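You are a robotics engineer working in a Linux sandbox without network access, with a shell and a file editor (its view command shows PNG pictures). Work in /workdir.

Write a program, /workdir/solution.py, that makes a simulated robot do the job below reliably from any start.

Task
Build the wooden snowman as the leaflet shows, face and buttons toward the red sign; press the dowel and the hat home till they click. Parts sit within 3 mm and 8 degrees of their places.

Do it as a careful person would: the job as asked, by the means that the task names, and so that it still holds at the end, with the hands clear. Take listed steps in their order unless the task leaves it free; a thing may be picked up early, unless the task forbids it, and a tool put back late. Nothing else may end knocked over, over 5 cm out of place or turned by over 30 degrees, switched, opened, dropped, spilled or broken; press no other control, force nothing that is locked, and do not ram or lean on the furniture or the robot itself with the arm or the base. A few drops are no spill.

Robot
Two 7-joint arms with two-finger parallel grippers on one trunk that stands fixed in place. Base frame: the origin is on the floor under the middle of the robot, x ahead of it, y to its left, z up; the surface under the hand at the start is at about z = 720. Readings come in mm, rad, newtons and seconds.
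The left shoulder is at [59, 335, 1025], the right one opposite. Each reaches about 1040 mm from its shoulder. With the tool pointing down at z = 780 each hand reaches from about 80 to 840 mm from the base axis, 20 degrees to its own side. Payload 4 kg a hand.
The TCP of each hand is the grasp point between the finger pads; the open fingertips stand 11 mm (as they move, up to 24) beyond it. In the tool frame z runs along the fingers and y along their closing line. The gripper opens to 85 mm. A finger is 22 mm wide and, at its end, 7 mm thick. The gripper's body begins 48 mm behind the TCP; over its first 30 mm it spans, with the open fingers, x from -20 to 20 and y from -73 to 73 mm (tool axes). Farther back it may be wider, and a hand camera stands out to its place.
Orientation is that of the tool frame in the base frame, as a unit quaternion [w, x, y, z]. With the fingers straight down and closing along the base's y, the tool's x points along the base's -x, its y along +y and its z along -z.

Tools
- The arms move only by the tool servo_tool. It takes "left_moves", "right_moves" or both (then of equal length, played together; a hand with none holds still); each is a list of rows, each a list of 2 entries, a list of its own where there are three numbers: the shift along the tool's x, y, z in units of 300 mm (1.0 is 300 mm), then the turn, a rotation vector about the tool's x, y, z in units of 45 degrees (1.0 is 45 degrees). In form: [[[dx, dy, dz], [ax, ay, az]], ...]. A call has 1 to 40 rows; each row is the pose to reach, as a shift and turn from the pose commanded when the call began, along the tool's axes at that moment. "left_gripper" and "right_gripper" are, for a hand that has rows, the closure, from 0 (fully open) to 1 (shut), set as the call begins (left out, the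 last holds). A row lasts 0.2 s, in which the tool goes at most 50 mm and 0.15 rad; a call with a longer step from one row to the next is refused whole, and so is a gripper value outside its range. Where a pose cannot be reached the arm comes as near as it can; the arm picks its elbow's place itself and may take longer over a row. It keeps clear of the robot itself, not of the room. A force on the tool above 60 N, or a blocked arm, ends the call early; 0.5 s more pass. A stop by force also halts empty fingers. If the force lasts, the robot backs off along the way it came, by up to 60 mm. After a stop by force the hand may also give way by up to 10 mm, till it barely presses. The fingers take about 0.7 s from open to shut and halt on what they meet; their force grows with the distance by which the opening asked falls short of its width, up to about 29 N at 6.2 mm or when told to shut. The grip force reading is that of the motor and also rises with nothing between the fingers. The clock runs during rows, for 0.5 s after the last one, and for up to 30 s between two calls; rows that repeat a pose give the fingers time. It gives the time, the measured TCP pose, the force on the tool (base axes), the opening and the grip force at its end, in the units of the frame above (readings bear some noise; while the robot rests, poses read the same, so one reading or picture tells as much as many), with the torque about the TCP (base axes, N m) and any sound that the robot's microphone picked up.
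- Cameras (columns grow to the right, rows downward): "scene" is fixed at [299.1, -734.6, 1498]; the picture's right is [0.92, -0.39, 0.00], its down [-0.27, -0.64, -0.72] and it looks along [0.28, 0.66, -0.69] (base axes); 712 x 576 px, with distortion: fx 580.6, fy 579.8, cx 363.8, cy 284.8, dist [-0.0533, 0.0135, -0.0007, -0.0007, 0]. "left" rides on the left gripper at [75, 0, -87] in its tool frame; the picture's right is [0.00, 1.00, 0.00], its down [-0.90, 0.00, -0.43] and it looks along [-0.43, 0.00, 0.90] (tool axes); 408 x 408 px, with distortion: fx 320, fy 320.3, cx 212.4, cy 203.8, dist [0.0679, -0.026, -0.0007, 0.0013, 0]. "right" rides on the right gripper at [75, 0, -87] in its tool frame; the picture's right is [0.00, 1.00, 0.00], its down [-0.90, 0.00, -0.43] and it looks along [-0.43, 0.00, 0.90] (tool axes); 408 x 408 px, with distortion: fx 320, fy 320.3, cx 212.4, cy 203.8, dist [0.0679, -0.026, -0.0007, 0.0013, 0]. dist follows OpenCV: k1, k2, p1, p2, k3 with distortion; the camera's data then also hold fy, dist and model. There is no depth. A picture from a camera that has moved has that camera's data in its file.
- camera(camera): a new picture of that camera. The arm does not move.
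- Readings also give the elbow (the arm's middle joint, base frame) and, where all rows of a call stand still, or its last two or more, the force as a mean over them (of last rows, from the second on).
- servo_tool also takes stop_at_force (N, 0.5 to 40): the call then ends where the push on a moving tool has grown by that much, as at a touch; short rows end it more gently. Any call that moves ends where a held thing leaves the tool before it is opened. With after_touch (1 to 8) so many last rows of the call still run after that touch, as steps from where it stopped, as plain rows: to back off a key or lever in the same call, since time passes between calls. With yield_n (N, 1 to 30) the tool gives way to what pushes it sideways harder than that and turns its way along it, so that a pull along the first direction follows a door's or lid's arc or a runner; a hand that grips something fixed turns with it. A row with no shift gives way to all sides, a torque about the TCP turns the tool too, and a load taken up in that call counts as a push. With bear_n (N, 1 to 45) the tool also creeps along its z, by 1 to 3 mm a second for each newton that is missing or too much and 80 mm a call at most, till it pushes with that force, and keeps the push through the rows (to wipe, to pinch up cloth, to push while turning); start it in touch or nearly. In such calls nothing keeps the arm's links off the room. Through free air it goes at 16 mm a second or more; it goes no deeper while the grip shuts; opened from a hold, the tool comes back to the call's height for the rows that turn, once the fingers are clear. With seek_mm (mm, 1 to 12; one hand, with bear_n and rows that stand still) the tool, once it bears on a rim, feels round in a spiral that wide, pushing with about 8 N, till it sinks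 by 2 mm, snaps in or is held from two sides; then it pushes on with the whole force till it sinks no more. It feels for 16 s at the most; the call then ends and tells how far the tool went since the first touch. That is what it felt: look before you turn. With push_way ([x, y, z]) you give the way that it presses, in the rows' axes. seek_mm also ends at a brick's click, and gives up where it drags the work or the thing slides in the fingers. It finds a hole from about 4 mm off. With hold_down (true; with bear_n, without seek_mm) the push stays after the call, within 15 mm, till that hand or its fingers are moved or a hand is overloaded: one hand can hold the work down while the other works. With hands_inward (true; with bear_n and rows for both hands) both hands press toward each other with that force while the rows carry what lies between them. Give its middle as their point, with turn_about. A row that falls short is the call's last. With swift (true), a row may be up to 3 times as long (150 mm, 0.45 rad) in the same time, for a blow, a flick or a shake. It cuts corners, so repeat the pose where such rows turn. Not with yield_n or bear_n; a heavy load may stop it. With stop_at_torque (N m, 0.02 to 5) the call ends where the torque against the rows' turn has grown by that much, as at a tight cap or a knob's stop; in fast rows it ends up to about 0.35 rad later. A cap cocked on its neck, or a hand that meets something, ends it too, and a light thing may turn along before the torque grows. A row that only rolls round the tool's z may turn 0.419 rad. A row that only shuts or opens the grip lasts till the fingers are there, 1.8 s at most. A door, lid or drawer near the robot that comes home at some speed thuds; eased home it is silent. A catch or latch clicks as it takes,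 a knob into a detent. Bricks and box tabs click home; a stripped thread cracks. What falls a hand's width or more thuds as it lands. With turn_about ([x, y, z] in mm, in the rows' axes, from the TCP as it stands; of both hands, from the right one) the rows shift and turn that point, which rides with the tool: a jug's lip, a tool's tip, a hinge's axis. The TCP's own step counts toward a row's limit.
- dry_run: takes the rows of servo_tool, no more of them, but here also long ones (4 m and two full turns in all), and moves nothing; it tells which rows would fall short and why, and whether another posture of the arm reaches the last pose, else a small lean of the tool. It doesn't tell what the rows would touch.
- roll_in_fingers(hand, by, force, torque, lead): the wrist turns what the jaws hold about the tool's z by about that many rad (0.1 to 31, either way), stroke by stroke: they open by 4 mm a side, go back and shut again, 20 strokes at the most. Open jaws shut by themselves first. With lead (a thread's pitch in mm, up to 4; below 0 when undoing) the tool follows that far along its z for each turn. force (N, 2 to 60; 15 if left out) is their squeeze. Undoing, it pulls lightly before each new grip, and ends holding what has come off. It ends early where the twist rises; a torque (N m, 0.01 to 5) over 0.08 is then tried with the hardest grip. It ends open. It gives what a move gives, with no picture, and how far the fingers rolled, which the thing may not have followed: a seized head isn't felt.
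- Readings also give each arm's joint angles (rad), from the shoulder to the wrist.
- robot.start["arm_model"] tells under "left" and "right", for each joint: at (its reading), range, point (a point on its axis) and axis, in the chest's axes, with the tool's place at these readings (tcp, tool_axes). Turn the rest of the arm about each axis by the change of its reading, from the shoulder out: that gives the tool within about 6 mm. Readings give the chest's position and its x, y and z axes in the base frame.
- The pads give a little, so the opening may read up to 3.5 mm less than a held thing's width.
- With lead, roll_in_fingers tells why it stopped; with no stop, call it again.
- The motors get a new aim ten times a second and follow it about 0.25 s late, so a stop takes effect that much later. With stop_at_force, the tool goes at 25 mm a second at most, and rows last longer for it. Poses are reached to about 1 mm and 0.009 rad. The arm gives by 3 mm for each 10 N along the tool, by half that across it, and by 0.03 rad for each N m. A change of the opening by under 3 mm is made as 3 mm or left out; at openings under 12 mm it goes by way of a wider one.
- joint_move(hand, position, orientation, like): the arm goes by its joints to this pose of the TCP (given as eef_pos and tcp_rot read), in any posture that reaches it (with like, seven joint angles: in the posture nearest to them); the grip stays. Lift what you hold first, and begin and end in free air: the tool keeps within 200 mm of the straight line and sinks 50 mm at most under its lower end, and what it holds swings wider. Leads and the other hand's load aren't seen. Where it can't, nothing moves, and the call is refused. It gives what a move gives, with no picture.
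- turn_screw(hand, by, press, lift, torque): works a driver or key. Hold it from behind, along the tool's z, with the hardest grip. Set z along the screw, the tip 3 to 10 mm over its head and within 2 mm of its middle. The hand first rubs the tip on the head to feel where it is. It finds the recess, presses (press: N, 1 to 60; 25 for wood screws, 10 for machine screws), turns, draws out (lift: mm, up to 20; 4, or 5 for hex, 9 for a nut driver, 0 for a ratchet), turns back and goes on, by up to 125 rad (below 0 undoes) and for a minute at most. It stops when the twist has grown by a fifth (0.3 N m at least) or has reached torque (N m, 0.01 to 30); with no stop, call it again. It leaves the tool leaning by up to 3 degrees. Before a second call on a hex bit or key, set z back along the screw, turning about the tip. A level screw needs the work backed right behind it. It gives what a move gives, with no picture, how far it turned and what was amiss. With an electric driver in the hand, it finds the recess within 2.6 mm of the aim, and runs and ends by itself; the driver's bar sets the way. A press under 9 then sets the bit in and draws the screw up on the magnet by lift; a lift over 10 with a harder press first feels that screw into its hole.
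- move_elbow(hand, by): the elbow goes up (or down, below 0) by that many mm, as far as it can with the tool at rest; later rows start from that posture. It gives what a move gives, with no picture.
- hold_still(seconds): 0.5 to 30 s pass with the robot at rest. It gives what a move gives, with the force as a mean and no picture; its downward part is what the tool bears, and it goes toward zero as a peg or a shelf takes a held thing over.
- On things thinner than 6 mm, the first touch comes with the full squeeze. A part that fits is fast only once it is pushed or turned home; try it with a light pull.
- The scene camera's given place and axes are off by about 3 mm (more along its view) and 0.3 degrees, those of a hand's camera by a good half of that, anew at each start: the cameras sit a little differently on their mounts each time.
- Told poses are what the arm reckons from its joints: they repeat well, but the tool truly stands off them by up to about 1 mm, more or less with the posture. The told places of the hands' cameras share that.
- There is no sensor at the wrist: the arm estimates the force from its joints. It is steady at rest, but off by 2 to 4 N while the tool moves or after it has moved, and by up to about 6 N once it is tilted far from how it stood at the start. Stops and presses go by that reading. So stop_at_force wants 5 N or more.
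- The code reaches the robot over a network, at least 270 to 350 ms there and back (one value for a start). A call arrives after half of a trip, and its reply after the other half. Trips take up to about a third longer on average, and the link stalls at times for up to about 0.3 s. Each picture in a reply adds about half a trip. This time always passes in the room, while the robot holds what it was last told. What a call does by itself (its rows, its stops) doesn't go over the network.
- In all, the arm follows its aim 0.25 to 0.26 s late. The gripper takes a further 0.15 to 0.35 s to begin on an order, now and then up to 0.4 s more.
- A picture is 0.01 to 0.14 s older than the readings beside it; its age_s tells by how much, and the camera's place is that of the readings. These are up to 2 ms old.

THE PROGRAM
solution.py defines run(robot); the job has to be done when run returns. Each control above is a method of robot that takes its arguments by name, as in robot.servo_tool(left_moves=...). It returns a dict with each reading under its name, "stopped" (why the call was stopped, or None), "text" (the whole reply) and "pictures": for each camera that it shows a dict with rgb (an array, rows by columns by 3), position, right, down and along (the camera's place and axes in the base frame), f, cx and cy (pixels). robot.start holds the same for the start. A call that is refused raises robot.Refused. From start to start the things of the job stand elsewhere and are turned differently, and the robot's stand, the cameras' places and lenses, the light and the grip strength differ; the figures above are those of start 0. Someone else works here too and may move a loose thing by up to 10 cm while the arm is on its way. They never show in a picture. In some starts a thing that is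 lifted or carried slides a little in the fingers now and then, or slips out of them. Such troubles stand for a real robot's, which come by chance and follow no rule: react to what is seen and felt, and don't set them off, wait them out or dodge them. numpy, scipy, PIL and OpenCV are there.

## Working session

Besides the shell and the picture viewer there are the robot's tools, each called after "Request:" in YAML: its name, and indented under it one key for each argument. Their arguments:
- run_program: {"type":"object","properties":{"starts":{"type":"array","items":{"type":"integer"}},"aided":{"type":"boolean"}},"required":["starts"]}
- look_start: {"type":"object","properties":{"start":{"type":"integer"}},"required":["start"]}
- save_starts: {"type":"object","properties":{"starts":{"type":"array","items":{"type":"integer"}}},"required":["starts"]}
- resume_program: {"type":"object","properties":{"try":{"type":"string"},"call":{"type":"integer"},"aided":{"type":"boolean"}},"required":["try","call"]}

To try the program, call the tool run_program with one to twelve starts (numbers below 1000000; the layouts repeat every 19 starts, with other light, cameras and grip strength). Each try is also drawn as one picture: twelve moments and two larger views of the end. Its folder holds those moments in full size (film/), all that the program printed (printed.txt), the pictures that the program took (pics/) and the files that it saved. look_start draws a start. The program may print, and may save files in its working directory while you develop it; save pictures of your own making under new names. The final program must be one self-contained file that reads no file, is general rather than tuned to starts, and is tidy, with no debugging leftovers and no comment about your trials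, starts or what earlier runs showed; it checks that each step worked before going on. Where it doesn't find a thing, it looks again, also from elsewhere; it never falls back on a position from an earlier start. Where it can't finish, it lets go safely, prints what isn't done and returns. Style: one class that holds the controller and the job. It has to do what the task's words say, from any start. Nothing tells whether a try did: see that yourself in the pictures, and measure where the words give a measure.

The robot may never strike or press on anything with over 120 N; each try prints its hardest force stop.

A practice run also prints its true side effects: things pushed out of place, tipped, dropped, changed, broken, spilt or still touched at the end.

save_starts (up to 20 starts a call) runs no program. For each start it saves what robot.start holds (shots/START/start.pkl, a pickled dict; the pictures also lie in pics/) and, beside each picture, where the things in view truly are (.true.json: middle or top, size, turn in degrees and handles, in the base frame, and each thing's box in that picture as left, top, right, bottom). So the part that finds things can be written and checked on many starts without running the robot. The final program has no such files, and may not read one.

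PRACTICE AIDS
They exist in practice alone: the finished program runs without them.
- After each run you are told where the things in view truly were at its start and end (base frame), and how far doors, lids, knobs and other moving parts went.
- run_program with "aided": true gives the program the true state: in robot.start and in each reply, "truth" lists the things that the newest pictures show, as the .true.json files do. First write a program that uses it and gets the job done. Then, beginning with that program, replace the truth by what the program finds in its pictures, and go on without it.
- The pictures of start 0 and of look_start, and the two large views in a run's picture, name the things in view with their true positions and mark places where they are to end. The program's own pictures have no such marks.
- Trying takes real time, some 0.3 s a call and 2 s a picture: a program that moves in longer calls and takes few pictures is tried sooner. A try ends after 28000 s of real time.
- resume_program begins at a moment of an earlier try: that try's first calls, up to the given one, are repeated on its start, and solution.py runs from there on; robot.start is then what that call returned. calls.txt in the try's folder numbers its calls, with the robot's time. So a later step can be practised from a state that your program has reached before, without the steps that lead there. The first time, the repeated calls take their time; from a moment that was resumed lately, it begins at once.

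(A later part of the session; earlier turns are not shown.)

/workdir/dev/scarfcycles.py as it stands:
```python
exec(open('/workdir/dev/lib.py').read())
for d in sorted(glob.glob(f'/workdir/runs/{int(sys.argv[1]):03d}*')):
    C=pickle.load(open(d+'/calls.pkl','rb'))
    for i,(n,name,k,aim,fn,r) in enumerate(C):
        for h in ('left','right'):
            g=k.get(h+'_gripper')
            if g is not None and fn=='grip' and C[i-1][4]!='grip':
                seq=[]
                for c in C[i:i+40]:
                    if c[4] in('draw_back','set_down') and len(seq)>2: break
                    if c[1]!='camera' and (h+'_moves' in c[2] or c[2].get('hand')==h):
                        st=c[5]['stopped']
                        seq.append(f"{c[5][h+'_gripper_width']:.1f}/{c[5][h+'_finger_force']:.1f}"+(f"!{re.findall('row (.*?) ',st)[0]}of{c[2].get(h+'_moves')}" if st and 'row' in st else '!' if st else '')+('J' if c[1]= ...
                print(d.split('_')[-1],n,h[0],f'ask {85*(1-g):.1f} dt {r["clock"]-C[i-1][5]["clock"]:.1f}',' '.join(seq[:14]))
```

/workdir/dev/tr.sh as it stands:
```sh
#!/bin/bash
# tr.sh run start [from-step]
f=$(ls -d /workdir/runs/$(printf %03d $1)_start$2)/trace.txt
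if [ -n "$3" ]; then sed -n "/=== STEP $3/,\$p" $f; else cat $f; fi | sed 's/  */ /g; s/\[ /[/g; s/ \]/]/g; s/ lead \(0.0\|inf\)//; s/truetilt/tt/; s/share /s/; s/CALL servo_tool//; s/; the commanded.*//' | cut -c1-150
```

```bash
cd /workdir; dev/tr.sh 55 222 scarf | head -12; python dev/scarfcycles.py 55; dev/tr.sh 55 217 "left twig" | head -40
```

```text
[177 364s] === STEP scarf
[179 368s] inspect scarf l 1 [598.2 320.3 728.4] az 105.0 tilt 0.4 s0.97 err [-4.8 3.3 -1.6] yaw 0.0 tt 0
[181 370s] inspect scarf l 2 [599. 321. 730.2] az 106.0 tilt 2.3 s0.88 err [-4. 4. 0.2] yaw 1.0 tt 0
[181 370s] PLAN scarf left cost 59 pick az -69 tilt 15 camaz -69 put az 5 tilt 15 camaz 5 [645. -116. 834.] yaw -180 grip [-5. -0. 21.]
[185 381s] take scarf l 1 [598.8 320.8 730.] az 106.1 tilt 0.0 s0.88 err [-4.2 3.8 -0.] yaw 1.1 tt 0
[192 390s]  stopped in row 20 (left hand): the held thing left the tool
[194 397s] see_load scarf l 1 [632.4 -68.1 901.3] az -177.8 tilt 0.1 s0.19 err [77.4 -94.1 171.3] yaw -160.8 tt 0
[194 397s] >> scarf: cannot see how the scarf sits in the fingers
[196 403s] see_load scarf l 1 [539.2 -240.1 754.] az 169.5 tilt 1.5 s0.14 err [-15.8 -266.1 24.] yaw -173.5 tt 0
[208 425s] inspect scarf r 1 [540. -239.9 729.7] az 0.0 tilt 0.0 s-0.15 err [-15. -265.9 -0.3] yaw 17.0 tt 0
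[212 433s] inspect scarf r 1 [644.9 -115.3 834.] az -179.9 tilt 0.0 s-0.15 err [89.9 -141.3 104.] yaw -162.9 tt 0
[223 459s] inspect scarf l 1 [559.6 26.9 729.] az -17.1 tilt 1.3 s0.95 err [4.6 0.9 -1.] yaw -0.1 tt 0
start212 40 r ask 0.0 dt 1.9 9.5/41.5 9.5/41.0 9.5/40.6 9.5/40.6 9.5/40.8 9.5/40.7 9.5/40.5 9.5/40.8 9.5/40.5 9.5/40.9 9.5/41.0 9.5/40.3 9.5/40.6 9.5/40.9
start212 108 l ask 0.0 dt 1.9 55.7/40.1 55.7/41.1 55.7/40.5 55.7/40.6 55.7/40.4 55.7/40.3 55.7/41.0 55.7/40.7 55.7/40.4 55.7/40.1 55.7/40.4 55.7/40.6 55.7/40.8 55.7/40.1
start212 146 r ask 0.0 dt 2.4 45.6/40.7 45.6/40.2 45.6/40.3 45.6/40.4 45.6/40.3 45.6/40.2 45.6/40.3 45.6/39.9 45.6/40.0 45.6/39.9 45.6/40.1 45.6/40.3 45.6/40.1 45.6/40.6
start212 188 r ask 35.5 dt 2.1 35.6/1.7 36.1/1.4 36.1/1.5 36.1/1.6 36.1/0.8 36.1/1.1 36.1/1.3 36.1/1.3 36.1/1.5 36.1/1.3 36.1/1.7 36.1/1.4 36.1/1.0 36.1/1.6
start212 241 r ask 0.0 dt 1.8 37.2/40.8 37.2/41.0 37.2/40.7
start212 266 r ask 0.0 dt 2.3 37.2/41.2 37.2/40.8 37.2/40.5 37.2/40.5 37.2/40.7 37.2/41.0 37.2/40.8 37.2/40.3 37.2/41.1 37.2/40.5 37.2/41.2 37.2/40.7 37.2/41.1 37.2/40.5
start212 304 r ask 0.0 dt 2.4 45.1/41.1 45.1/41.1 45.1/40.4 45.1/41.4 45.1/41.0 45.1/40.7 45.1/40.9 45.1/40.5 45.1/40.5 45.1/40.4 45.1/40.4 45.1/40.8 45.1/41.1 45.1/40.6
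start212 341 r ask 0.0 dt 1.9 28.8/40.5 28.8/40.9 28.8/41.4 28.8/41.2 28.8/40.6 28.8/40.9 28.8/40.4 28.8/40.9 28.8/40.9 28.8/40.6 28.8/41.3 28.8/40.9 28.8/41.2 28.8/40.8
start212 380 r ask 0.0 dt 2.1 10.4/40.5 10.4/41.1 10.4/40.5
start212 404 r ask 0.0 dt 1.8 10.4/40.5 10.4/40.7 10.4/40.7 10.4/41.0 10.4/40.4 10.4/40.4 10.4/40.8 10.4/40.6 10.4/41.0 10.4/40.9 10.4/41.0 10.4/41.3 10.4/40.7 10.4/41.4
start212 501 l ask 0.0 dt 1.7 6.7/40.3 6.7/40.2 6.7/40.8 6.7/41.0 6.7/40.2 6.7/40.8 6.7/40.5 6.7/40.7 6.7/40.7 6.7/40.0 6.7/40.6 6.7/40.3 6.7/40.5 6.7/39.9
start212 558 r ask 0.0 dt 1.7 6.7/40.8 6.7/40.2 6.7/40.5 6.7/40.4 6.7/40.2 6.7/40.3 6.7/39.2 6.7/40.4 6.7/40.4 6.7/39.9 6.7/40.9 6.7/40.3 6.7/40.5 6.7/40.5
start213 38 r ask 0.0 dt 1.8 9.7/38.9 9.7/38.7 9.7/39.1 9.7/38.9 9.7/38.8 9.7/38.6 9.7/39.2 9.7/39.1 9.7/39.5 9.7/39.2 9.7/38.6 9.7/39.1 9.7/39.0 9.7/39.2
start213 109 l ask 0.0 dt 2.4 55.4/37.9 55.4/38.5 55.4/39.0 55.4/38.5 55.4/38.3 55.4/38.6 55.4/38.6 55.4/38.3 55.4/38.7 55.4/38.8 55.4/39.0 55.4/38.8 55.4/38.6 55.4/38.5
start213 150 l ask 0.0 dt 2.3 45.4/38.1 45.4/38.6 45.4/38.2 45.4/38.4 45.4/38.6 45.4/38.8 45.4/39.2 45.4/38.7 45.4/38.5 45.4/38.4 45.4/38.6 45.4/38.1 45.4/38.4 45.4/38.5
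start213 191 l ask 35.5 dt 1.8 36.0/1.5 36.0/2.2 36.0/1.7 36.0/1.6 36.0/1.7 36.0/1.6 36.0/1.7 36.0/2.1 36.0/1.5 36.0/1.4 36.0/1.7 36.0/1.6 36.0/1.7 36.0/1.3
start213 240 r ask 0.0 dt 2.3 37.1/38.5 37.1/38.7 37.1/38.8 37.1/38.3 37.1/38.5 37.1/38.3 37.1/38.4 37.1/38.8 37.1/38.4 37.1/39.0 37.1/38.5 37.1/38.0 37.1/38.5 37.1/38.5
start213 277 r ask 0.0 dt 2.3 45.7/38.1 45.7/38.7 45.7/38.4 45.7/39.2 45.7/38.2 45.7/38.3 45.7/39.1 45.7/38.7 45.7/38.9 45.7/38.4 45.7/39.0 45.7/38.8 45.7/38.7 45.7/38.6
start213 313 r ask 0.0 dt 1.8 28.8/38.5 28.8/38.2 28.8/38.7 28.8/39.0 28.8/38.2 28.8/38.7 28.8/39.4 28.8/38.6 28.8/38.8 28.8/39.2 28.8/39.2 28.8/38.9 28.8/38.7 28.8/38.9
start213 354 r ask 0.0 dt 1.6 10.4/38.8 10.4/39.0 10.4/38.8
start213 382 r ask 0.0 dt 1.8 10.8/38.6 10.8/39.0 10.4/39.2 10.4/38.7 10.4/38.8 10.4/38.5 10.4/38.5 10.4/38.9 10.4/39.2 10.4/39.1 10.4/38.4 10.4/38.9 10.4/38.6 10.4/38.4
start213 453 l ask 0.0 dt 1.8 6.8/38.0 6.8/38.2 6.8/38.2 6.8/38.6 6.8/38.8 6.8/38.8 6.8/38.2 6.8/38.5 6.8/38.2 6.8/38.0 6.8/38.7 6.8/38.2 6.8/38.6 6.8/38.1
start213 509 r ask 0.0 dt 1.8 6.8/38.9 6.8/38.4 6.8/38.5 6.8/38.4 6.8/38.3 6.8/38.3 6.8/38.6 6.8/38.7 6.8/37.9 6.8/38.4 6.8/38.1 6.8/38.1 6.8/38.6 6.8/38.7
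start214 39 r ask 0.0 dt 1.6 9.6/50.3 9.6/49.5 9.6/49.8 9.6/50.0 9.6/49.8 9.6/50.4 9.6/50.1 9.6/49.9 9.6/49.7 9.6/49.8 9.6/49.5 9.6/50.1 9.6/49.7 9.6/49.5
start214 110 l ask 0.0 dt 2.4 55.7/49.1 55.7/48.2 55.7/48.6 55.7/48.8 55.7/48.5 55.7/48.4 55.7/48.9 55.7/49.0 55.7/49.0 55.7/48.6 55.7/48.9 55.7/48.3 55.7/48.8 55.7/48.6
start214 152 l ask 0.0 dt 2.4 45.6/47.7 45.6/47.2 45.6/47.4 45.6/47.2 45.6/47.2 45.6/47.2 45.6/47.8 45.6/47.1 45.6/47.7 45.6/47.5 45.6/47.6 45.6/47.6 45.6/47.6 45.6/47.5
start214 190 l ask 35.5 dt 1.7 36.0/1.2 36.0/1.2 36.0/1.0 36.0/1.3 36.0/1.8 36.0/1.1 36.0/1.3 36.0/1.0 36.0/1.4 36.0/1.3 36.0/1.3 36.0/1.2 36.0/1.2 36.0/1.4
start214 240 r ask 0.0 dt 1.9 37.2/49.4 37.2/49.8 37.2/49.5 37.2/49.6 37.2/49.6 37.2/49.8 37.2/49.8 37.2/50.3 37.2/49.8 37.2/50.3 37.2/49.5 37.2/49.7 37.2/49.4 37.2/49.7
start214 275 r ask 0.0 dt 2.4 45.1/48.9 45.1/48.9 45.1/48.9 45.1/48.9 45.1/48.8 45.1/49.0 45.1/48.6 45.1/48.4 45.1/48.6 45.1/48.7 45.1/49.1 45.1/48.7 45.1/48.9 45.1/48.8
start214 312 r ask 0.0 dt 1.8 28.8/49.9 28.8/49.2 28.8/49.5 28.8/50.2 28.8/49.5 28.8/49.9 28.8/49.9 28.8/49.5 28.8/49.8 28.8/49.9 28.8/49.3 28.8/49.6 28.8/49.3 28.8/49.9
start214 352 r ask 0.0 dt 1.9 10.3/50.7 10.3/49.5 10.3/49.6
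start214 378 r ask 0.0 dt 1.9 10.3/50.4 10.3/50.3 10.3/50.1 10.3/49.5 10.3/49.6 10.3/49.5 10.3/49.8 10.3/49.9 10.3/49.7 10.3/49.4 10.3/48.8 10.3/49.7 10.3/49.9 10.3/50.0
start214 451 l ask 0.0 dt 1.7 6.7/49.6 6.7/48.9 6.7/49.5 6.7/49.2 6.7/49.3 6.7/49.5 6.7/48.9 6.7/49.4 6.7/49.1 6.7/49.5 6.7/49.6 6.7/49.2 6.7/49.4 6.7/49.1
start214 507 r ask 0.0 dt 1.7 6.7/49.3 6.7/49.0 6.7/49.0 6.7/49.2 6.7/49.2 6.7/49.5 6.7/49.0 6.7/49.6 6.7/48.8 6.7/49.2 6.7/48.9 6.7/49.1 6.7/49.1 6.7/49.2
start214 577 l ask 0.0 dt 2.4 45.1/50.0 45.1/50.0 61.7/0.0
start215 39 r ask 0.0 dt 1.8 10.1/44.9 10.1/44.8 10.1/44.5 10.1/44.4 10.1/44.9 10.1/45.0 10.1/44.8 10.1/45.3 10.1/44.9 10.1/45.0 10.1/44.4 10.1/45.2 10.1/45.0 10.1/44.3
start215 106 r ask 0.0 dt 2.3 55.4/44.2 55.4/44.8 55.4/44.3 55.4/44.6 55.4/44.6 55.4/44.1 55.4/44.9 55.4/44.5 55.4/44.1 55.4/44.3 55.4/44.7 55.4/44.4 55.4/45.0 55.4/44.5
start215 146 l ask 0.0 dt 1.8 45.4/44.6 45.4/44.7 45.4/44.3 45.4/44.1 45.4/44.5 45.4/44.7 45.4/43.9 45.4/43.8 45.4/44.4 45.4/44.5 45.4/44.4 45.4/44.7 45.4/44.2 45.4/45.1
start215 181 l ask 35.5 dt 1.7 32.0/24.8 36.4/2.4!1of2 36.0/1.9 36.0/1.6 36.0/1.4 36.0/1.6 36.0/1.6 36.0/1.8 36.0/1.9 36.0/1.5 36.0/1.5 36.0/1.4 36.0/1.9 36.0/2.2
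start215 232 l ask 0.0 dt 2.3 37.1/44.6 37.1/44.5 37.1/44.7 37.1/44.6 37.1/44.6 37.1/44.2 37.1/44.5 37.1/44.5 37.1/44.6 37.1/44.4 37.1/44.6 37.1/44.1 37.1/44.5 37.1/44.1
start215 271 r ask 0.0 dt 2.4 45.7/44.4 45.7/44.6 45.7/44.5 45.7/44.0 45.7/44.8 45.7/44.7 45.7/44.5 45.7/44.9 45.7/44.6 45.7/43.8 45.7/44.6 45.7/45.1 45.7/44.7 45.7/43.7
start215 308 r ask 0.0 dt 1.9 28.8/45.0 28.8/44.8 28.8/44.9 28.8/44.9 28.8/44.4 28.8/45.1 28.8/44.4 28.8/44.9 28.8/45.0 28.8/44.8 28.8/44.9 28.8/44.8 28.8/44.3 28.8/44.7
start215 375 r ask 0.0 dt 1.8 10.4/44.6 10.4/45.2 10.4/44.8
start215 400 l ask 0.0 dt 1.9 10.4/44.7 10.4/44.2 10.4/45.3 10.4/45.2 10.4/44.6 10.4/44.5 10.4/44.4 10.4/44.9 10.4/45.3 10.4/44.5 10.4/44.4 10.4/44.5 10.4/44.4 10.4/44.3
start215 474 l ask 0.0 dt 1.6 6.8/44.3 6.8/44.8 6.8/44.3 6.8/44.4 6.8/44.3 6.8/44.0 6.8/44.3 6.8/44.6 6.8/44.3 6.8/44.3 6.8/44.4 6.8/44.2 6.8/44.0 6.8/44.8
start215 534 r ask 0.0 dt 1.8 6.8/44.0 6.8/44.5 6.8/44.2 6.8/44.8 6.8/43.8 6.8/43.8 6.8/43.7 6.8/43.8 6.8/44.4 6.8/44.0 6.8/44.4 6.8/44.2 6.8/44.3 6.8/44.1
start216 40 r ask 0.0 dt 1.8 10.1/52.2 10.1/51.9 10.1/52.2 10.1/51.8 10.1/52.2 10.1/52.1 10.1/51.5 10.1/51.3 10.1/51.6 10.1/51.6 10.1/51.8 10.1/51.6 10.1/51.7 10.1/51.6
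start216 115 l ask 0.0 dt 2.3 54.8/51.3 54.8/51.3 54.8/51.6 54.8/51.7 54.8/51.5 54.8/51.8 54.8/51.3 54.8/51.7 54.8/52.2 54.8/51.6 54.8/51.3 54.8/51.1 54.8/51.6 54.8/52.1
start216 152 r ask 0.0 dt 1.8 45.6/50.0 45.6/49.8 45.6/49.9 45.6/49.3J 45.6/50.5 45.6/50.1 45.6/49.9 45.6/50.0 45.6/50.1 45.6/50.1 45.6/49.7 45.6/49.5 45.6/49.7 45.6/49.2
start216 197 l ask 35.5 dt 1.6 35.9/2.0 35.9/1.8 35.9/1.7 35.9/1.8 35.9/1.6 35.9/1.6 35.9/1.7 35.9/2.0 35.9/2.2 35.9/2.1 35.9/1.3 35.9/1.7 35.9/1.9 35.9/1.5
start216 248 l ask 0.0 dt 1.6 37.6/51.7 37.6/52.1 37.6/51.9 37.6/51.9 37.6/52.1 37.6/51.9 37.6/51.8 37.6/51.6 37.6/52.1 37.6/52.0 37.6/51.9 37.6/52.0 37.6/51.8 37.6/51.6
start216 286 r ask 0.0 dt 2.2 45.1/50.9 45.1/51.0 45.1/51.2 45.1/51.3 45.1/51.4 45.1/51.1 45.1/51.2 45.1/50.9 45.1/51.4 45.1/50.5 45.1/51.0 45.1/51.6 45.1/51.6 45.1/51.2
start216 323 r ask 0.0 dt 1.8 28.8/52.2 28.8/51.9 28.8/51.2 28.8/51.6 28.8/51.8 28.8/51.9 28.8/52.1 28.8/51.9 28.8/51.4 28.8/51.8 28.8/51.4 28.8/51.4 28.8/51.4 28.8/52.3
start216 366 r ask 0.0 dt 1.7 10.5/51.2 10.5/51.7 10.5/51.2
start216 392 r ask 0.0 dt 1.6 10.5/51.6 10.5/51.8 10.5/51.5 10.5/52.3 10.5/52.0 10.5/51.7 10.5/52.0 10.5/51.7 10.5/51.8 10.5/51.2 10.5/50.9 10.5/51.9 10.5/51.7 10.5/51.7
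start216 466 l ask 0.0 dt 1.6 6.7/51.6 6.7/51.4 6.7/51.3 6.7/51.0 6.7/51.4 6.7/51.6 6.7/51.2 6.7/51.1 6.7/51.3 6.7/51.3 6.7/51.8 6.7/51.3 6.7/51.2 6.7/50.8
start216 523 r ask 0.0 dt 1.8 6.7/51.4 6.7/51.3 6.7/51.3 6.7/50.9 6.7/50.8 6.7/51.3 6.7/51.3 6.7/50.9 6.7/51.4 6.7/51.7 6.7/50.7 6.7/50.9 6.7/51.5 6.7/51.4
start217 38 r ask 0.0 dt 1.9 9.7/43.9 9.7/43.7 9.7/43.5 9.7/43.4 9.7/43.5 9.7/43.8 9.7/43.8 9.7/43.7 9.7/43.9 9.7/43.4 9.7/43.5 9.7/43.7 9.7/43.4 9.7/43.7
start217 108 l ask 0.0 dt 2.3 55.4/42.5 55.4/43.4 55.4/43.2 55.4/43.2 55.4/43.0 55.4/43.2 55.4/42.9 55.4/43.2 55.4/43.3 55.4/42.9 55.4/42.7 55.4/42.9 55.4/42.9 55.4/42.8
start217 147 r ask 0.0 dt 2.3 45.7/42.3 45.7/42.0 45.7/41.8 45.7/41.9 45.7/42.0 45.7/41.4 45.7/41.7 45.7/41.9 45.7/42.0 45.7/42.5 45.7/42.0 45.7/42.2 45.7/42.2 45.7/42.1
start217 188 l ask 35.5 dt 1.6 36.0/1.7 36.0/1.3 36.0/2.0 36.0/1.6 36.0/2.1 36.0/1.9 36.0/1.2 36.0/1.6 36.0/1.2 36.0/1.6 36.0/1.4 36.0/2.0 36.0/1.7 36.0/1.1
start217 234 r ask 0.0 dt 1.8 37.4/43.8 37.4/43.5 37.4/43.8 37.4/43.3 37.4/44.3 37.4/43.5 37.4/43.5 37.4/43.5 37.4/43.8 37.4/43.9 37.4/43.9 37.4/44.5 37.4/44.0 37.4/44.0
start217 269 r ask 0.0 dt 2.4 45.4/43.4 45.4/43.5 45.4/43.2 45.4/43.4 45.4/43.5 45.4/43.5 45.4/43.6 45.4/43.0 45.4/42.9 45.4/42.7 45.4/43.1 45.4/43.2 45.4/43.0 45.4/43.1
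start217 306 r ask 0.0 dt 1.8 28.8/43.4 28.8/43.7 28.8/43.8 28.8/44.3 28.8/43.7 28.8/44.3 28.8/43.7 28.8/43.8 28.8/43.7 28.8/43.9 28.8/43.5 28.8/44.1 28.8/43.9 28.8/44.0
start217 346 r ask 0.0 dt 1.9 10.8/43.7 10.8/44.1 10.8/43.8
start217 402 r ask 0.0 dt 1.6 10.8/43.3 10.8/44.3 10.8/44.0 10.4/44.2 10.4/43.7 10.4/43.6 10.4/44.3 10.4/44.2 10.4/43.9 10.4/43.6 10.4/43.6 10.4/43.6 10.4/43.8 10.4/43.6
start217 474 l ask 0.0 dt 1.9 6.8/43.9 6.8/43.2 0.0/35.6!12of12 0.0/35.7 85.3/0.0 85.3/0.1 85.3/0.1 85.3/0.1 85.3/0.1 85.3/0.1 85.3/0.0 85.3/0.0 85.3/0.1
start218 38 r ask 0.0 dt 1.9 9.9/44.5 9.9/45.1 9.9/44.6 9.9/44.4 9.9/44.7 9.9/44.5 9.9/44.9 9.9/44.6 9.9/44.7 9.9/44.8 9.9/44.7 9.9/45.2 9.9/45.0 9.9/45.0
start218 114 l ask 0.0 dt 2.5 55.2/44.3 55.2/44.8 55.2/44.3 55.2/44.3 55.2/44.7 55.2/44.7 55.2/44.8 55.2/44.4 55.2/43.9 55.2/44.9 55.2/44.1 55.2/44.2 55.2/44.1 55.2/44.5
start218 152 l ask 0.0 dt 2.5 45.3/44.8 45.3/44.7 45.3/44.8 45.3/44.3 45.3/44.5 45.3/44.9 45.3/44.5 45.3/44.3 45.3/44.8 45.3/44.8 45.3/44.6 45.3/44.5 45.3/44.5 45.3/44.5
start218 190 l ask 35.5 dt 1.9 36.1/1.4 36.1/1.2 36.1/1.6 36.1/1.7 36.1/1.1 36.1/0.7 36.1/1.4 36.1/1.7 36.1/1.6 36.1/1.2 36.1/1.1 36.1/1.8 36.1/1.4 36.1/1.4
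start218 243 r ask 0.0 dt 2.3 37.5/42.5 37.5/41.9 37.5/42.5 37.5/42.8 37.5/42.3 37.5/42.7 37.5/42.7 37.5/43.0 37.5/42.5 37.5/42.7 37.5/42.0 37.5/42.7 37.5/42.9 37.5/42.6
start218 278 r ask 0.0 dt 2.3 45.3/44.2 45.3/44.5 45.3/44.8 45.3/44.1 45.3/44.8 45.3/44.5 45.3/44.3 45.3/44.9 45.3/44.5 45.3/44.8 45.3/44.5 45.3/44.5 45.3/44.5 45.3/44.6
start218 314 r ask 0.0 dt 1.9 28.8/45.2 28.8/44.6 28.8/44.9 28.8/45.2 28.8/44.5 28.8/44.2 28.8/45.2 28.8/44.7 28.8/44.9 28.8/44.7 28.8/44.9 28.8/45.1 28.8/44.5 28.8/44.4
start218 380 r ask 0.0 dt 1.7 10.8/44.8 10.8/45.2 10.8/45.1
start218 408 r ask 0.0 dt 1.9 10.3/45.2 10.3/44.3 10.3/45.3 10.3/44.7 10.3/45.2 10.3/44.6 10.3/44.7 10.3/44.8 10.3/45.0 10.3/44.9 10.3/44.9 10.3/44.7 10.3/44.8 10.3/44.7
start218 479 l ask 0.0 dt 1.7 6.9/44.8 6.9/44.3 6.9/44.1 6.9/44.2 6.9/44.2 6.9/44.2 6.9/44.4 6.9/44.3 6.9/44.1 6.9/44.2 6.9/44.1 6.9/44.7 6.9/44.1 6.9/44.2
start218 535 r ask 0.0 dt 1.7 6.9/44.1 6.9/44.3 6.9/44.2 6.9/44.9 6.9/44.2 6.9/44.6 6.9/44.3 6.9/44.2 6.9/44.7 6.9/44.6 6.9/44.3 6.9/44.2 6.9/44.5 6.9/44.6
start219 38 r ask 0.0 dt 1.8 9.6/59.9 9.6/59.5 9.6/59.9 9.6/60.0 9.6/59.6 9.6/59.3 9.6/59.8 9.6/60.2 9.6/59.8 9.6/59.9 9.6/59.5 9.6/59.7 9.6/59.2 9.6/59.5
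start219 110 l ask 0.0 dt 2.4 55.7/59.8 55.7/59.6 55.2/55.7 55.2/55.7 55.2/55.9 55.2/55.6 55.2/55.9 55.2/56.3 55.2/55.1 55.2/55.7 55.2/56.2 55.2/55.8 55.2/55.6 55.2/55.2
start219 163 r ask 0.0 dt 2.3 45.1/59.5 45.1/59.3 45.1/59.6 45.1/59.2 45.1/59.2 45.1/59.1 45.1/59.5 45.1/59.0 45.1/59.7 45.1/59.2 45.1/59.5 45.1/59.5 45.1/59.3 45.1/59.5
start219 200 l ask 35.5 dt 1.8 36.0/1.9 36.0/1.4 36.0/1.5 36.0/1.9 36.0/2.2 36.0/1.9 36.0/1.6 36.0/2.0 36.0/1.6 36.0/1.4 36.0/1.6 36.0/1.4 36.0/0.8 36.0/1.5
start219 249 r ask 0.0 dt 2.2 37.6/54.8 37.6/54.4 36.8/53.1 36.8/53.0 36.8/53.1 36.8/53.5 36.8/53.3 36.8/53.0 36.8/52.8 36.8/52.7 36.8/53.0 36.8/53.7 36.8/52.4 37.1/53.1
start219 283 r ask 0.0 dt 1.8 37.1/59.7 37.1/59.5 53.6/0.0
start219 305 r ask 0.0 dt 2.0 45.1/59.1 45.1/59.1 45.1/59.5 45.1/59.4 45.1/58.9 45.1/58.7 45.1/59.4 45.1/59.3 45.1/59.1 45.1/59.3 45.1/58.9 45.1/58.8 45.1/59.2 45.1/59.2
start219 341 r ask 0.0 dt 2.0 28.8/59.2 28.8/60.5 28.8/59.7 28.8/59.5 28.8/59.5 28.8/59.3 28.8/60.3 28.8/59.7 28.8/59.4 28.8/60.0 28.8/59.7 28.8/59.5 28.8/59.7 28.8/59.7
start219 383 r ask 0.0 dt 2.0 10.4/59.9 10.4/59.9 10.4/59.8
start219 408 l ask 0.0 dt 1.8 10.4/59.8 10.4/60.1 10.4/59.7 10.4/59.3 10.4/59.3 10.4/59.8 10.4/59.3 10.4/60.0 10.4/59.8 10.4/59.7 10.4/59.7 10.4/59.3 10.4/59.8 10.4/60.1
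start219 479 l ask 0.0 dt 1.9 6.7/59.2 6.7/59.1 6.7/58.8 6.7/58.4 6.7/58.8 6.7/59.4 6.7/59.4 6.7/59.4 6.7/59.6 6.7/58.9 6.7/59.5 6.7/58.9 6.7/58.4 6.7/59.7
start219 532 r ask 0.0 dt 1.9 6.7/58.8 6.7/59.3 6.7/59.2 6.7/59.3 6.7/58.9 6.7/59.7 6.7/59.0 6.7/59.0 6.7/58.8 6.7/58.8 6.7/58.9 6.7/59.1 6.7/59.6 6.7/58.8
start219 620 l ask 0.0 dt 2.3 37.6/54.6 37.6/55.0 54.4/0.1
start219 683 r ask 0.0 dt 2.4 45.6/53.6 45.6/53.7 62.4/0.0
start219 712 l ask 0.0 dt 1.8 37.6/53.4 37.6/53.5 54.4/0.0
start220 39 r ask 0.0 dt 1.8 9.6/38.5 9.6/38.9 9.6/38.9 9.6/38.5 9.6/38.9 9.6/38.8 9.6/38.6 9.6/38.9 9.6/38.2 9.6/38.9 9.6/38.9 9.6/38.8 9.6/39.1 9.6/38.9
start220 85 l ask 0.0 dt 2.3 55.5/38.8 55.5/38.4 55.5/39.0 55.5/38.4 55.5/38.7 55.5/38.5 55.5/38.3 55.5/39.0 55.5/38.4 55.5/38.3 55.5/38.4 55.5/38.6 55.5/38.4 55.5/38.9
start220 127 l ask 0.0 dt 2.2 45.3/38.2 45.3/38.9 45.3/38.6 45.3/39.1J 45.3/38.6 45.3/38.6 45.3/38.7 45.3/38.3 45.3/38.5 45.3/38.3 45.3/38.7 45.3/38.4 45.3/38.7 45.3/38.9
start220 171 l ask 35.5 dt 1.8 36.0/1.3 36.0/1.5 36.0/1.6 36.0/1.5 36.0/1.2 36.0/1.4 36.0/1.8 36.0/1.1 36.0/1.8 36.0/1.4 36.0/1.2 36.0/1.2 36.0/1.2 36.0/1.0
start220 219 r ask 0.0 dt 2.1 37.2/39.2 37.2/38.5 37.2/39.2
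start220 245 l ask 0.0 dt 2.1 37.2/39.0 37.2/38.3 37.2/38.6 37.2/38.3 37.2/38.2 37.2/38.9 37.2/38.2 37.2/38.0 37.2/38.3 37.2/38.0 37.2/38.5 37.2/39.2 37.2/38.6 37.2/38.8
start220 280 r ask 0.0 dt 2.2 45.6/38.4 45.6/39.0 45.6/38.5 45.6/38.1 45.6/39.1 45.6/38.5 45.6/38.8 45.6/38.9 45.6/38.4 45.6/38.0 45.6/38.5 45.6/39.0 45.6/39.0 45.6/38.4
start220 315 r ask 0.0 dt 1.8 28.8/39.0 28.8/38.8 28.8/39.2 28.8/38.7 28.8/39.2 28.8/38.7 28.8/38.5 28.8/39.4 28.8/39.0 28.8/38.7 28.8/39.0 28.8/39.7 28.8/38.9 28.8/38.9
start220 354 r ask 0.0 dt 1.8 10.8/39.2 10.8/38.7 10.8/39.3
start220 395 r ask 0.0 dt 1.7 10.8/39.5 10.8/38.9 10.8/38.7 10.8/38.4 10.8/39.0 10.8/38.9 10.8/39.1 10.8/38.5 10.8/38.8 10.8/38.8 10.8/38.4 10.8/38.5 10.8/39.1 10.8/39.0
start220 465 l ask 0.0 dt 1.6 6.8/37.9 6.8/38.1 6.8/38.9 6.8/38.4 6.8/38.5 6.8/38.1 6.8/39.0 6.8/38.5 6.8/38.7 6.8/38.1 6.8/38.0 6.8/39.0 6.8/38.6 6.8/37.9
start220 521 r ask 0.0 dt 1.8 6.8/38.7 6.8/38.5 6.8/38.8 6.8/37.8 6.8/37.9 6.8/38.0 6.8/38.5 6.8/38.1 6.8/38.3 6.8/38.7 6.8/38.4 6.8/38.2 6.8/38.4 6.8/38.3
start221 39 r ask 0.0 dt 1.8 9.6/39.8 9.6/39.0 9.6/40.0 9.6/39.9 9.6/39.7 9.6/39.7 9.6/39.6 9.6/40.1 9.6/40.0 9.6/39.8 9.6/39.3 9.6/39.7 9.6/39.8 9.6/39.6
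start221 111 l ask 0.0 dt 2.2 55.2/39.9 55.2/39.3 54.9/37.4 54.9/37.6 54.9/37.9 54.9/38.2 54.9/37.5 54.9/37.7 54.9/38.0 54.9/37.7 54.9/37.5 54.9/38.6 54.9/37.9 54.9/38.3
start221 150 r ask 0.0 dt 2.8 45.3/39.6 45.3/39.2 45.3/38.5 45.3/38.4 45.3/38.9 45.3/39.1 45.3/39.1 45.3/38.8 45.3/38.6 45.3/39.1 45.3/38.8 45.3/38.6 45.3/39.6 45.3/38.5
start221 187 r ask 35.5 dt 1.9 36.0/1.6 36.0/1.8 36.0/2.1 36.0/0.6 36.0/1.7 36.0/0.9 36.0/1.1 36.0/1.4 36.0/1.6 36.0/1.5 36.0/1.4 36.0/1.3 36.0/1.4 35.6/1.1
start221 220 r ask 35.5 dt 1.8 36.0/2.0 36.0/1.4 36.0/1.1
start221 255 r ask 0.0 dt 1.8 37.2/39.8 37.2/39.9 37.2/39.8 37.2/39.6 37.2/40.3 37.2/39.5 37.2/40.1 37.2/39.9 37.2/39.9 37.2/40.4 37.2/40.1 37.2/39.8 37.2/40.1 37.2/39.5
start221 291 r ask 0.0 dt 2.2 45.3/40.3 45.3/39.8 45.3/39.6 45.3/39.6 45.3/39.9 45.3/39.6 45.3/39.6 45.3/39.6 45.3/39.9 45.3/39.1 45.3/39.6 45.3/39.6 45.3/39.3 45.3/40.2
start221 327 r ask 0.0 dt 1.8 28.8/40.0 28.8/39.6 28.8/40.2 28.8/40.0 28.8/39.8 28.8/39.7 28.8/39.9 28.8/39.1 28.8/39.4 28.8/40.0 28.8/39.6 28.8/39.8 28.8/40.0 28.8/39.7
start221 367 r ask 0.0 dt 1.6 10.5/39.9 10.5/40.0 10.5/39.1
start221 393 r ask 0.0 dt 1.9 10.5/39.6 10.5/40.3 10.5/39.9 10.5/40.0 10.5/39.6 10.5/39.9 10.5/39.8 10.5/40.3 10.5/40.2 10.5/40.2 10.5/39.2 10.5/40.0 10.5/39.2 10.5/39.9
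start221 465 l ask 0.0 dt 1.9 6.8/39.4 6.8/39.1 6.8/39.5 6.8/39.3 6.8/39.8 6.8/40.0 6.8/38.9 6.8/38.8 6.8/39.4 6.8/39.2 6.8/39.3 6.8/39.6 6.8/39.8 6.8/39.5
start221 521 r ask 0.0 dt 1.7 6.8/38.9 6.8/39.7 6.8/39.0 6.8/39.1 6.8/39.7 6.8/38.9 6.8/39.5 6.8/39.6 6.8/39.0 6.8/39.5 6.8/39.7 6.8/38.8 6.8/39.6 6.8/38.8
start221 603 l ask 0.0 dt 2.3 45.3/39.6 45.3/39.3 62.0/0.1
start222 39 r ask 0.0 dt 1.8 10.0/45.7 10.0/45.5 10.0/45.9 10.0/46.0 10.0/45.8 10.0/45.7 10.0/45.9 10.0/45.7 10.0/45.8 10.0/45.4 10.0/45.7 10.0/45.7 10.0/45.7 10.0/45.8
start222 111 l ask 0.0 dt 2.5 55.6/45.1 55.6/44.9 55.6/44.6 55.6/44.6 55.6/44.5 55.6/45.0 55.6/44.4 55.6/45.0 55.6/44.9 55.6/44.5 55.6/44.8 55.6/45.2 55.6/44.7 55.6/45.2
start222 151 r ask 0.0 dt 2.3 45.1/45.9 45.1/45.6 45.1/44.8 45.1/45.9 45.1/45.6 45.1/45.9 45.1/45.4 45.1/45.4 45.1/45.7 45.1/45.4 45.1/45.5 45.1/45.8 45.1/45.1 45.1/45.5
start222 189 l ask 35.5 dt 1.8 36.0/1.3 36.0/1.9 36.0/2.0 35.2/0.1!20of24 35.2/0.1 35.2/0.0
start222 242 r ask 35.5 dt 2.4 38.9/0.9!2of2 36.0/1.3 36.0/1.0 36.0/0.9 36.0/1.0 36.0/0.9 36.0/0.9 36.0/0.9 36.0/1.6 36.0/0.6 36.0/0.6 36.0/1.3 36.0/1.1 36.0/0.7
start222 290 r ask 0.0 dt 2.1 37.2/45.4 37.2/45.2 37.2/45.8 37.2/45.3 37.2/44.8 37.2/45.4 37.2/45.4 37.2/45.4 37.2/45.4 37.2/45.5 37.2/45.4 37.2/45.8 37.2/46.4 37.2/45.2
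start222 328 r ask 0.0 dt 2.3 45.6/45.7 45.6/45.5 45.6/45.8 44.9/44.4 44.9/43.8 44.9/44.2 44.9/43.6 44.9/44.0 44.9/44.0 44.9/44.1 44.9/43.8 44.9/44.6 44.9/44.0 44.9/44.0
start222 368 r ask 0.0 dt 1.8 28.8/45.6 28.8/46.0 28.8/45.9 28.8/45.7 28.8/45.9 28.8/45.5 28.8/46.0 28.8/46.3 28.8/46.4 28.8/46.1 28.8/46.5 28.8/45.6 28.8/45.5 28.8/45.8
start222 407 r ask 0.0 dt 1.6 10.3/45.5 10.3/45.9 10.3/45.8
start222 433 r ask 0.0 dt 1.8 10.8/45.9 10.8/45.6 10.3/46.3 10.3/45.5 10.3/45.4 10.3/45.3 10.3/45.7 10.3/46.4 10.3/45.6 10.3/45.7 10.3/46.0 10.3/45.5 10.3/46.0 10.3/46.1
start222 505 l ask 0.0 dt 1.6 6.8/45.3 6.8/45.5 6.8/44.8 6.8/45.3 6.8/45.6 6.8/45.1 6.8/45.0 6.8/45.3 6.8/45.4 6.8/45.3 6.8/45.1 6.8/45.2 6.8/45.6 6.8/45.5
start222 562 r ask 0.0 dt 2.2 6.8/45.3 6.8/45.4 6.8/45.3 6.8/45.6 6.8/45.2 6.8/45.6 6.8/45.2 6.8/45.3 6.8/45.3 6.8/45.3 6.8/45.2 6.8/45.4 6.8/45.1 6.8/45.4
start222 639 r ask 0.0 dt 2.3 45.6/44.0 45.6/43.6 61.9/0.0
start223 39 r ask 0.0 dt 1.8 10.1/68.3 10.1/68.0 10.1/69.1 10.1/68.7 10.1/68.5 10.1/68.7 10.1/68.7 10.1/68.9 10.1/69.2 10.1/68.8 10.1/68.9 10.1/69.0 10.1/68.2 10.1/68.4
start223 114 r ask 0.0 dt 2.3 54.8/68.1 54.8/68.1 54.4/66.1 54.4/66.4 54.4/66.8 54.4/66.8 54.4/66.7 54.4/66.2 54.4/66.8 54.4/66.3 54.4/66.2 54.4/66.2 54.4/66.0 54.4/66.3
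start223 150 r ask 0.0 dt 2.4 45.1/64.1 2.3/1.9!4of4 84.8/0.1 84.8/0.0 84.8/0.0 84.8/0.0 84.8/0.0 84.8/0.2 84.8/0.0 84.8/0.1J 84.8/0.0 84.8/0.1 84.8/0.1 84.8/0.0
start223 188 r ask 0.0 dt 2.4 45.1/65.7 45.1/65.7 45.1/65.6 45.1/66.1 45.1/65.7 45.1/66.6 45.1/65.7 45.1/65.6 45.1/66.2 45.1/65.7 45.1/65.6 45.1/65.6 45.1/65.9 45.1/66.4
start223 223 l ask 0.0 dt 2.4 45.1/64.1 45.1/64.2 61.9/0.0
start223 248 l ask 35.5 dt 1.8 35.7/1.6 35.7/1.1 35.7/2.4 35.7/1.2 35.7/1.5 35.7/1.4 35.7/1.9 35.7/1.6 35.7/2.0 35.7/2.2 35.7/1.9 35.7/1.6!2of2 35.7/1.3 35.7/1.4
start223 313 l ask 0.0 dt 2.7 37.6/59.8 37.6/59.8 37.6/59.4 37.6/59.6 37.6/59.1 37.6/59.9 37.6/59.7 37.6/59.5 37.6/59.5 37.6/59.5 37.6/59.8 37.6/59.7 37.6/59.6 37.6/59.6
start223 349 r ask 0.0 dt 2.5 45.6/67.0 45.6/66.9 45.6/66.8 45.6/66.5 45.6/66.8 45.6/66.5 45.6/66.2 45.6/66.9 45.6/66.2 45.6/66.7 45.6/66.9 45.6/67.6 45.6/66.4 45.6/66.1
start223 384 r ask 0.0 dt 1.9 28.8/68.8 28.8/68.7 28.8/68.5 28.8/68.2 28.8/68.4 28.8/69.0 28.8/68.8 28.8/68.7 28.8/68.1 28.8/68.9 28.8/68.6 28.8/68.3 28.8/68.7 28.8/68.6
start223 475 r ask 0.0 dt 2.4 10.5/68.9 10.5/68.3 10.5/68.9
start223 501 r ask 0.0 dt 1.9 10.7/69.0 10.7/68.7 10.7/69.0 10.5/68.6 10.5/69.4 10.5/68.8 10.5/68.6 10.5/68.6 10.5/68.3 10.5/68.4 10.5/68.1 10.5/68.0 10.5/68.5 10.5/68.3
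start223 600 r ask 0.0 dt 1.9 10.7/68.9 10.7/68.8 10.7/68.7 10.7/68.8 10.7/68.6 10.7/68.7 10.7/68.4 10.7/68.4 10.7/68.8 10.7/68.9 10.7/69.0 10.7/68.9 10.7/69.2 10.7/69.1
start223 676 l ask 0.0 dt 1.8 6.7/68.2 6.7/68.2 6.7/68.1 6.7/68.4 6.7/68.0 6.7/68.0 6.7/68.0 6.7/67.5 6.7/68.4 6.7/67.9 6.7/67.4 6.7/68.3 6.7/67.6 6.7/68.2
start223 730 r ask 0.0 dt 1.9 6.7/68.1 6.7/67.7 6.7/67.7 6.7/68.2 6.7/68.1 6.7/67.8 6.7/67.8 6.7/67.8 6.7/68.0 6.7/68.0 6.7/67.6 6.7/67.7 6.7/67.9 6.7/68.1
start223 811 r ask 19.5 dt 1.7 19.5/1.8 19.5/0.7 19.5/1.1
start223 835 l ask 0.0 dt 1.9 37.6/68.8 37.6/68.9 54.0/0.1
start223 858 r ask 0.0 dt 1.9 37.6/69.0 37.6/68.4 54.0/0.1
[461 932s] === STEP left twig
[464 938s] inspect left twig l 1 [515.5 297.3 742.] az -56.8 tilt 89.3 s0.73 err [0.5 0.3 0.] yaw -0.1 tt 0
[466 942s] inspect left twig l 2 [515.3 296.9 740.8] az -10.9 tilt 89.9 s0.84 err [0.3 -0.1 -1.2] yaw 0.0 tt 0
[466 942s] PLAN left twig left cost 27 pick az -90 tilt 62 camaz -90 put az -90 tilt 37 camaz -90 [594. -28. 828.] yaw -90 grip [-8. 0. 22.8]
[470 957s] take left twig l 1 [516. 297.7 742.] az -89.8 tilt 90.0 s0.88 err [1. 0.7 -0.] yaw 0.2 tt 0
[476 965s]  stopped in row 12 (left hand): the held thing left the tool
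[476 968s] >> left twig: the left twig slipped out of the fingers
[484 987s] inspect left twig r 1 [592.5 -22.7 825.6] az -101.5 tilt 63.7 s0.33 err [16.5 -23.7 83.6] yaw -6.1 tt 29
[486 992s] inspect left twig r 2 [595.9 -35.7 824.3] az -93.8 tilt 64.6 s0.25 err [19.9 -36.7 82.3] yaw 9.1 tt 29
[498 1021s] inspect left twig r 1 [573.7 2.4 746.1] az 87.8 tilt 100.9 s0.87 err [-2.3 1.4 4.1] yaw 4.1 tt 29
[501 1030s] inspect left twig l 2 [576. -0.1 738.4] az 85.6 tilt 114.4 s0.84 err [-0. -1.1 -3.6] yaw -0.1 tt 29
[501 1030s] >> left twig: no hand can get at the left twig
[507 1052s] inspect left twig l 1 [577.7 2.7 743.2] az 88.4 tilt 118.1 s0.83 err [1.7 1.7 1.2] yaw 1.7 tt 29
[509 1055s] inspect left twig l 2 [576.9 1.9 742.1] az 84.9 tilt 114.2 s0.82 err [0.9 0.9 0.1] yaw -0.2 tt 29
[509 1055s] >> left twig: no hand can get at the left twig
[513 1064s] inspect left twig l 1 [577.1 2.6 741.7] az 84.7 tilt 122.4 s0.85 err [1.1 1.6 -0.3] yaw -0.6 tt 29
[515 1071s] inspect left twig l 2 [577. 2. 742.8] az 86.4 tilt 114.0 s0.84 err [1. 1. 0.8] yaw -0.1 tt 29
[515 1071s] >> left twig: no hand can get at the left twig
[519 1078s] inspect left twig l 1 [576.7 2.6 742.2] az 83.7 tilt 121.2 s0.86 err [0.7 1.6 0.2] yaw -2.2 tt 29
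[521 1081s] inspect left twig l 2 [577. 1.5 741.5] az 85.3 tilt 114.6 s0.86 err [1. 0.5 -0.5] yaw -0.0 tt 29
[521 1081s] >> left twig: no hand can get at the left twig
[525 1087s] inspect left twig l 1 [577.1 2.8 742.] az 87.0 tilt 121.3 s0.85 err [1.1 1.8 -0.] yaw 1.6 tt 29
[527 1090s] inspect left twig l 2 [577. 2.3 742.2] az 86.1 tilt 114.2 s0.83 err [1. 1.3 0.2] yaw -0.2 tt 29
[527 1090s] >> left twig: no hand can get at the left twig
[531 1097s] inspect left twig l 1 [576.8 2.7 742.6] az 82.8 tilt 122.3 s0.81 err [0.8 1.7 0.6] yaw -2.9 tt 29
[533 1100s] inspect left twig l 2 [577. 1.7 741.9] az 85.7 tilt 114.3 s0.83 err [1. 0.7 -0.1] yaw -0.1 tt 29
[533 1100s] >> left twig: no hand can get at the left twig
[533 1100s] === FAILED left twig
[535 1111s] >> Not done: left twig, right twig
```

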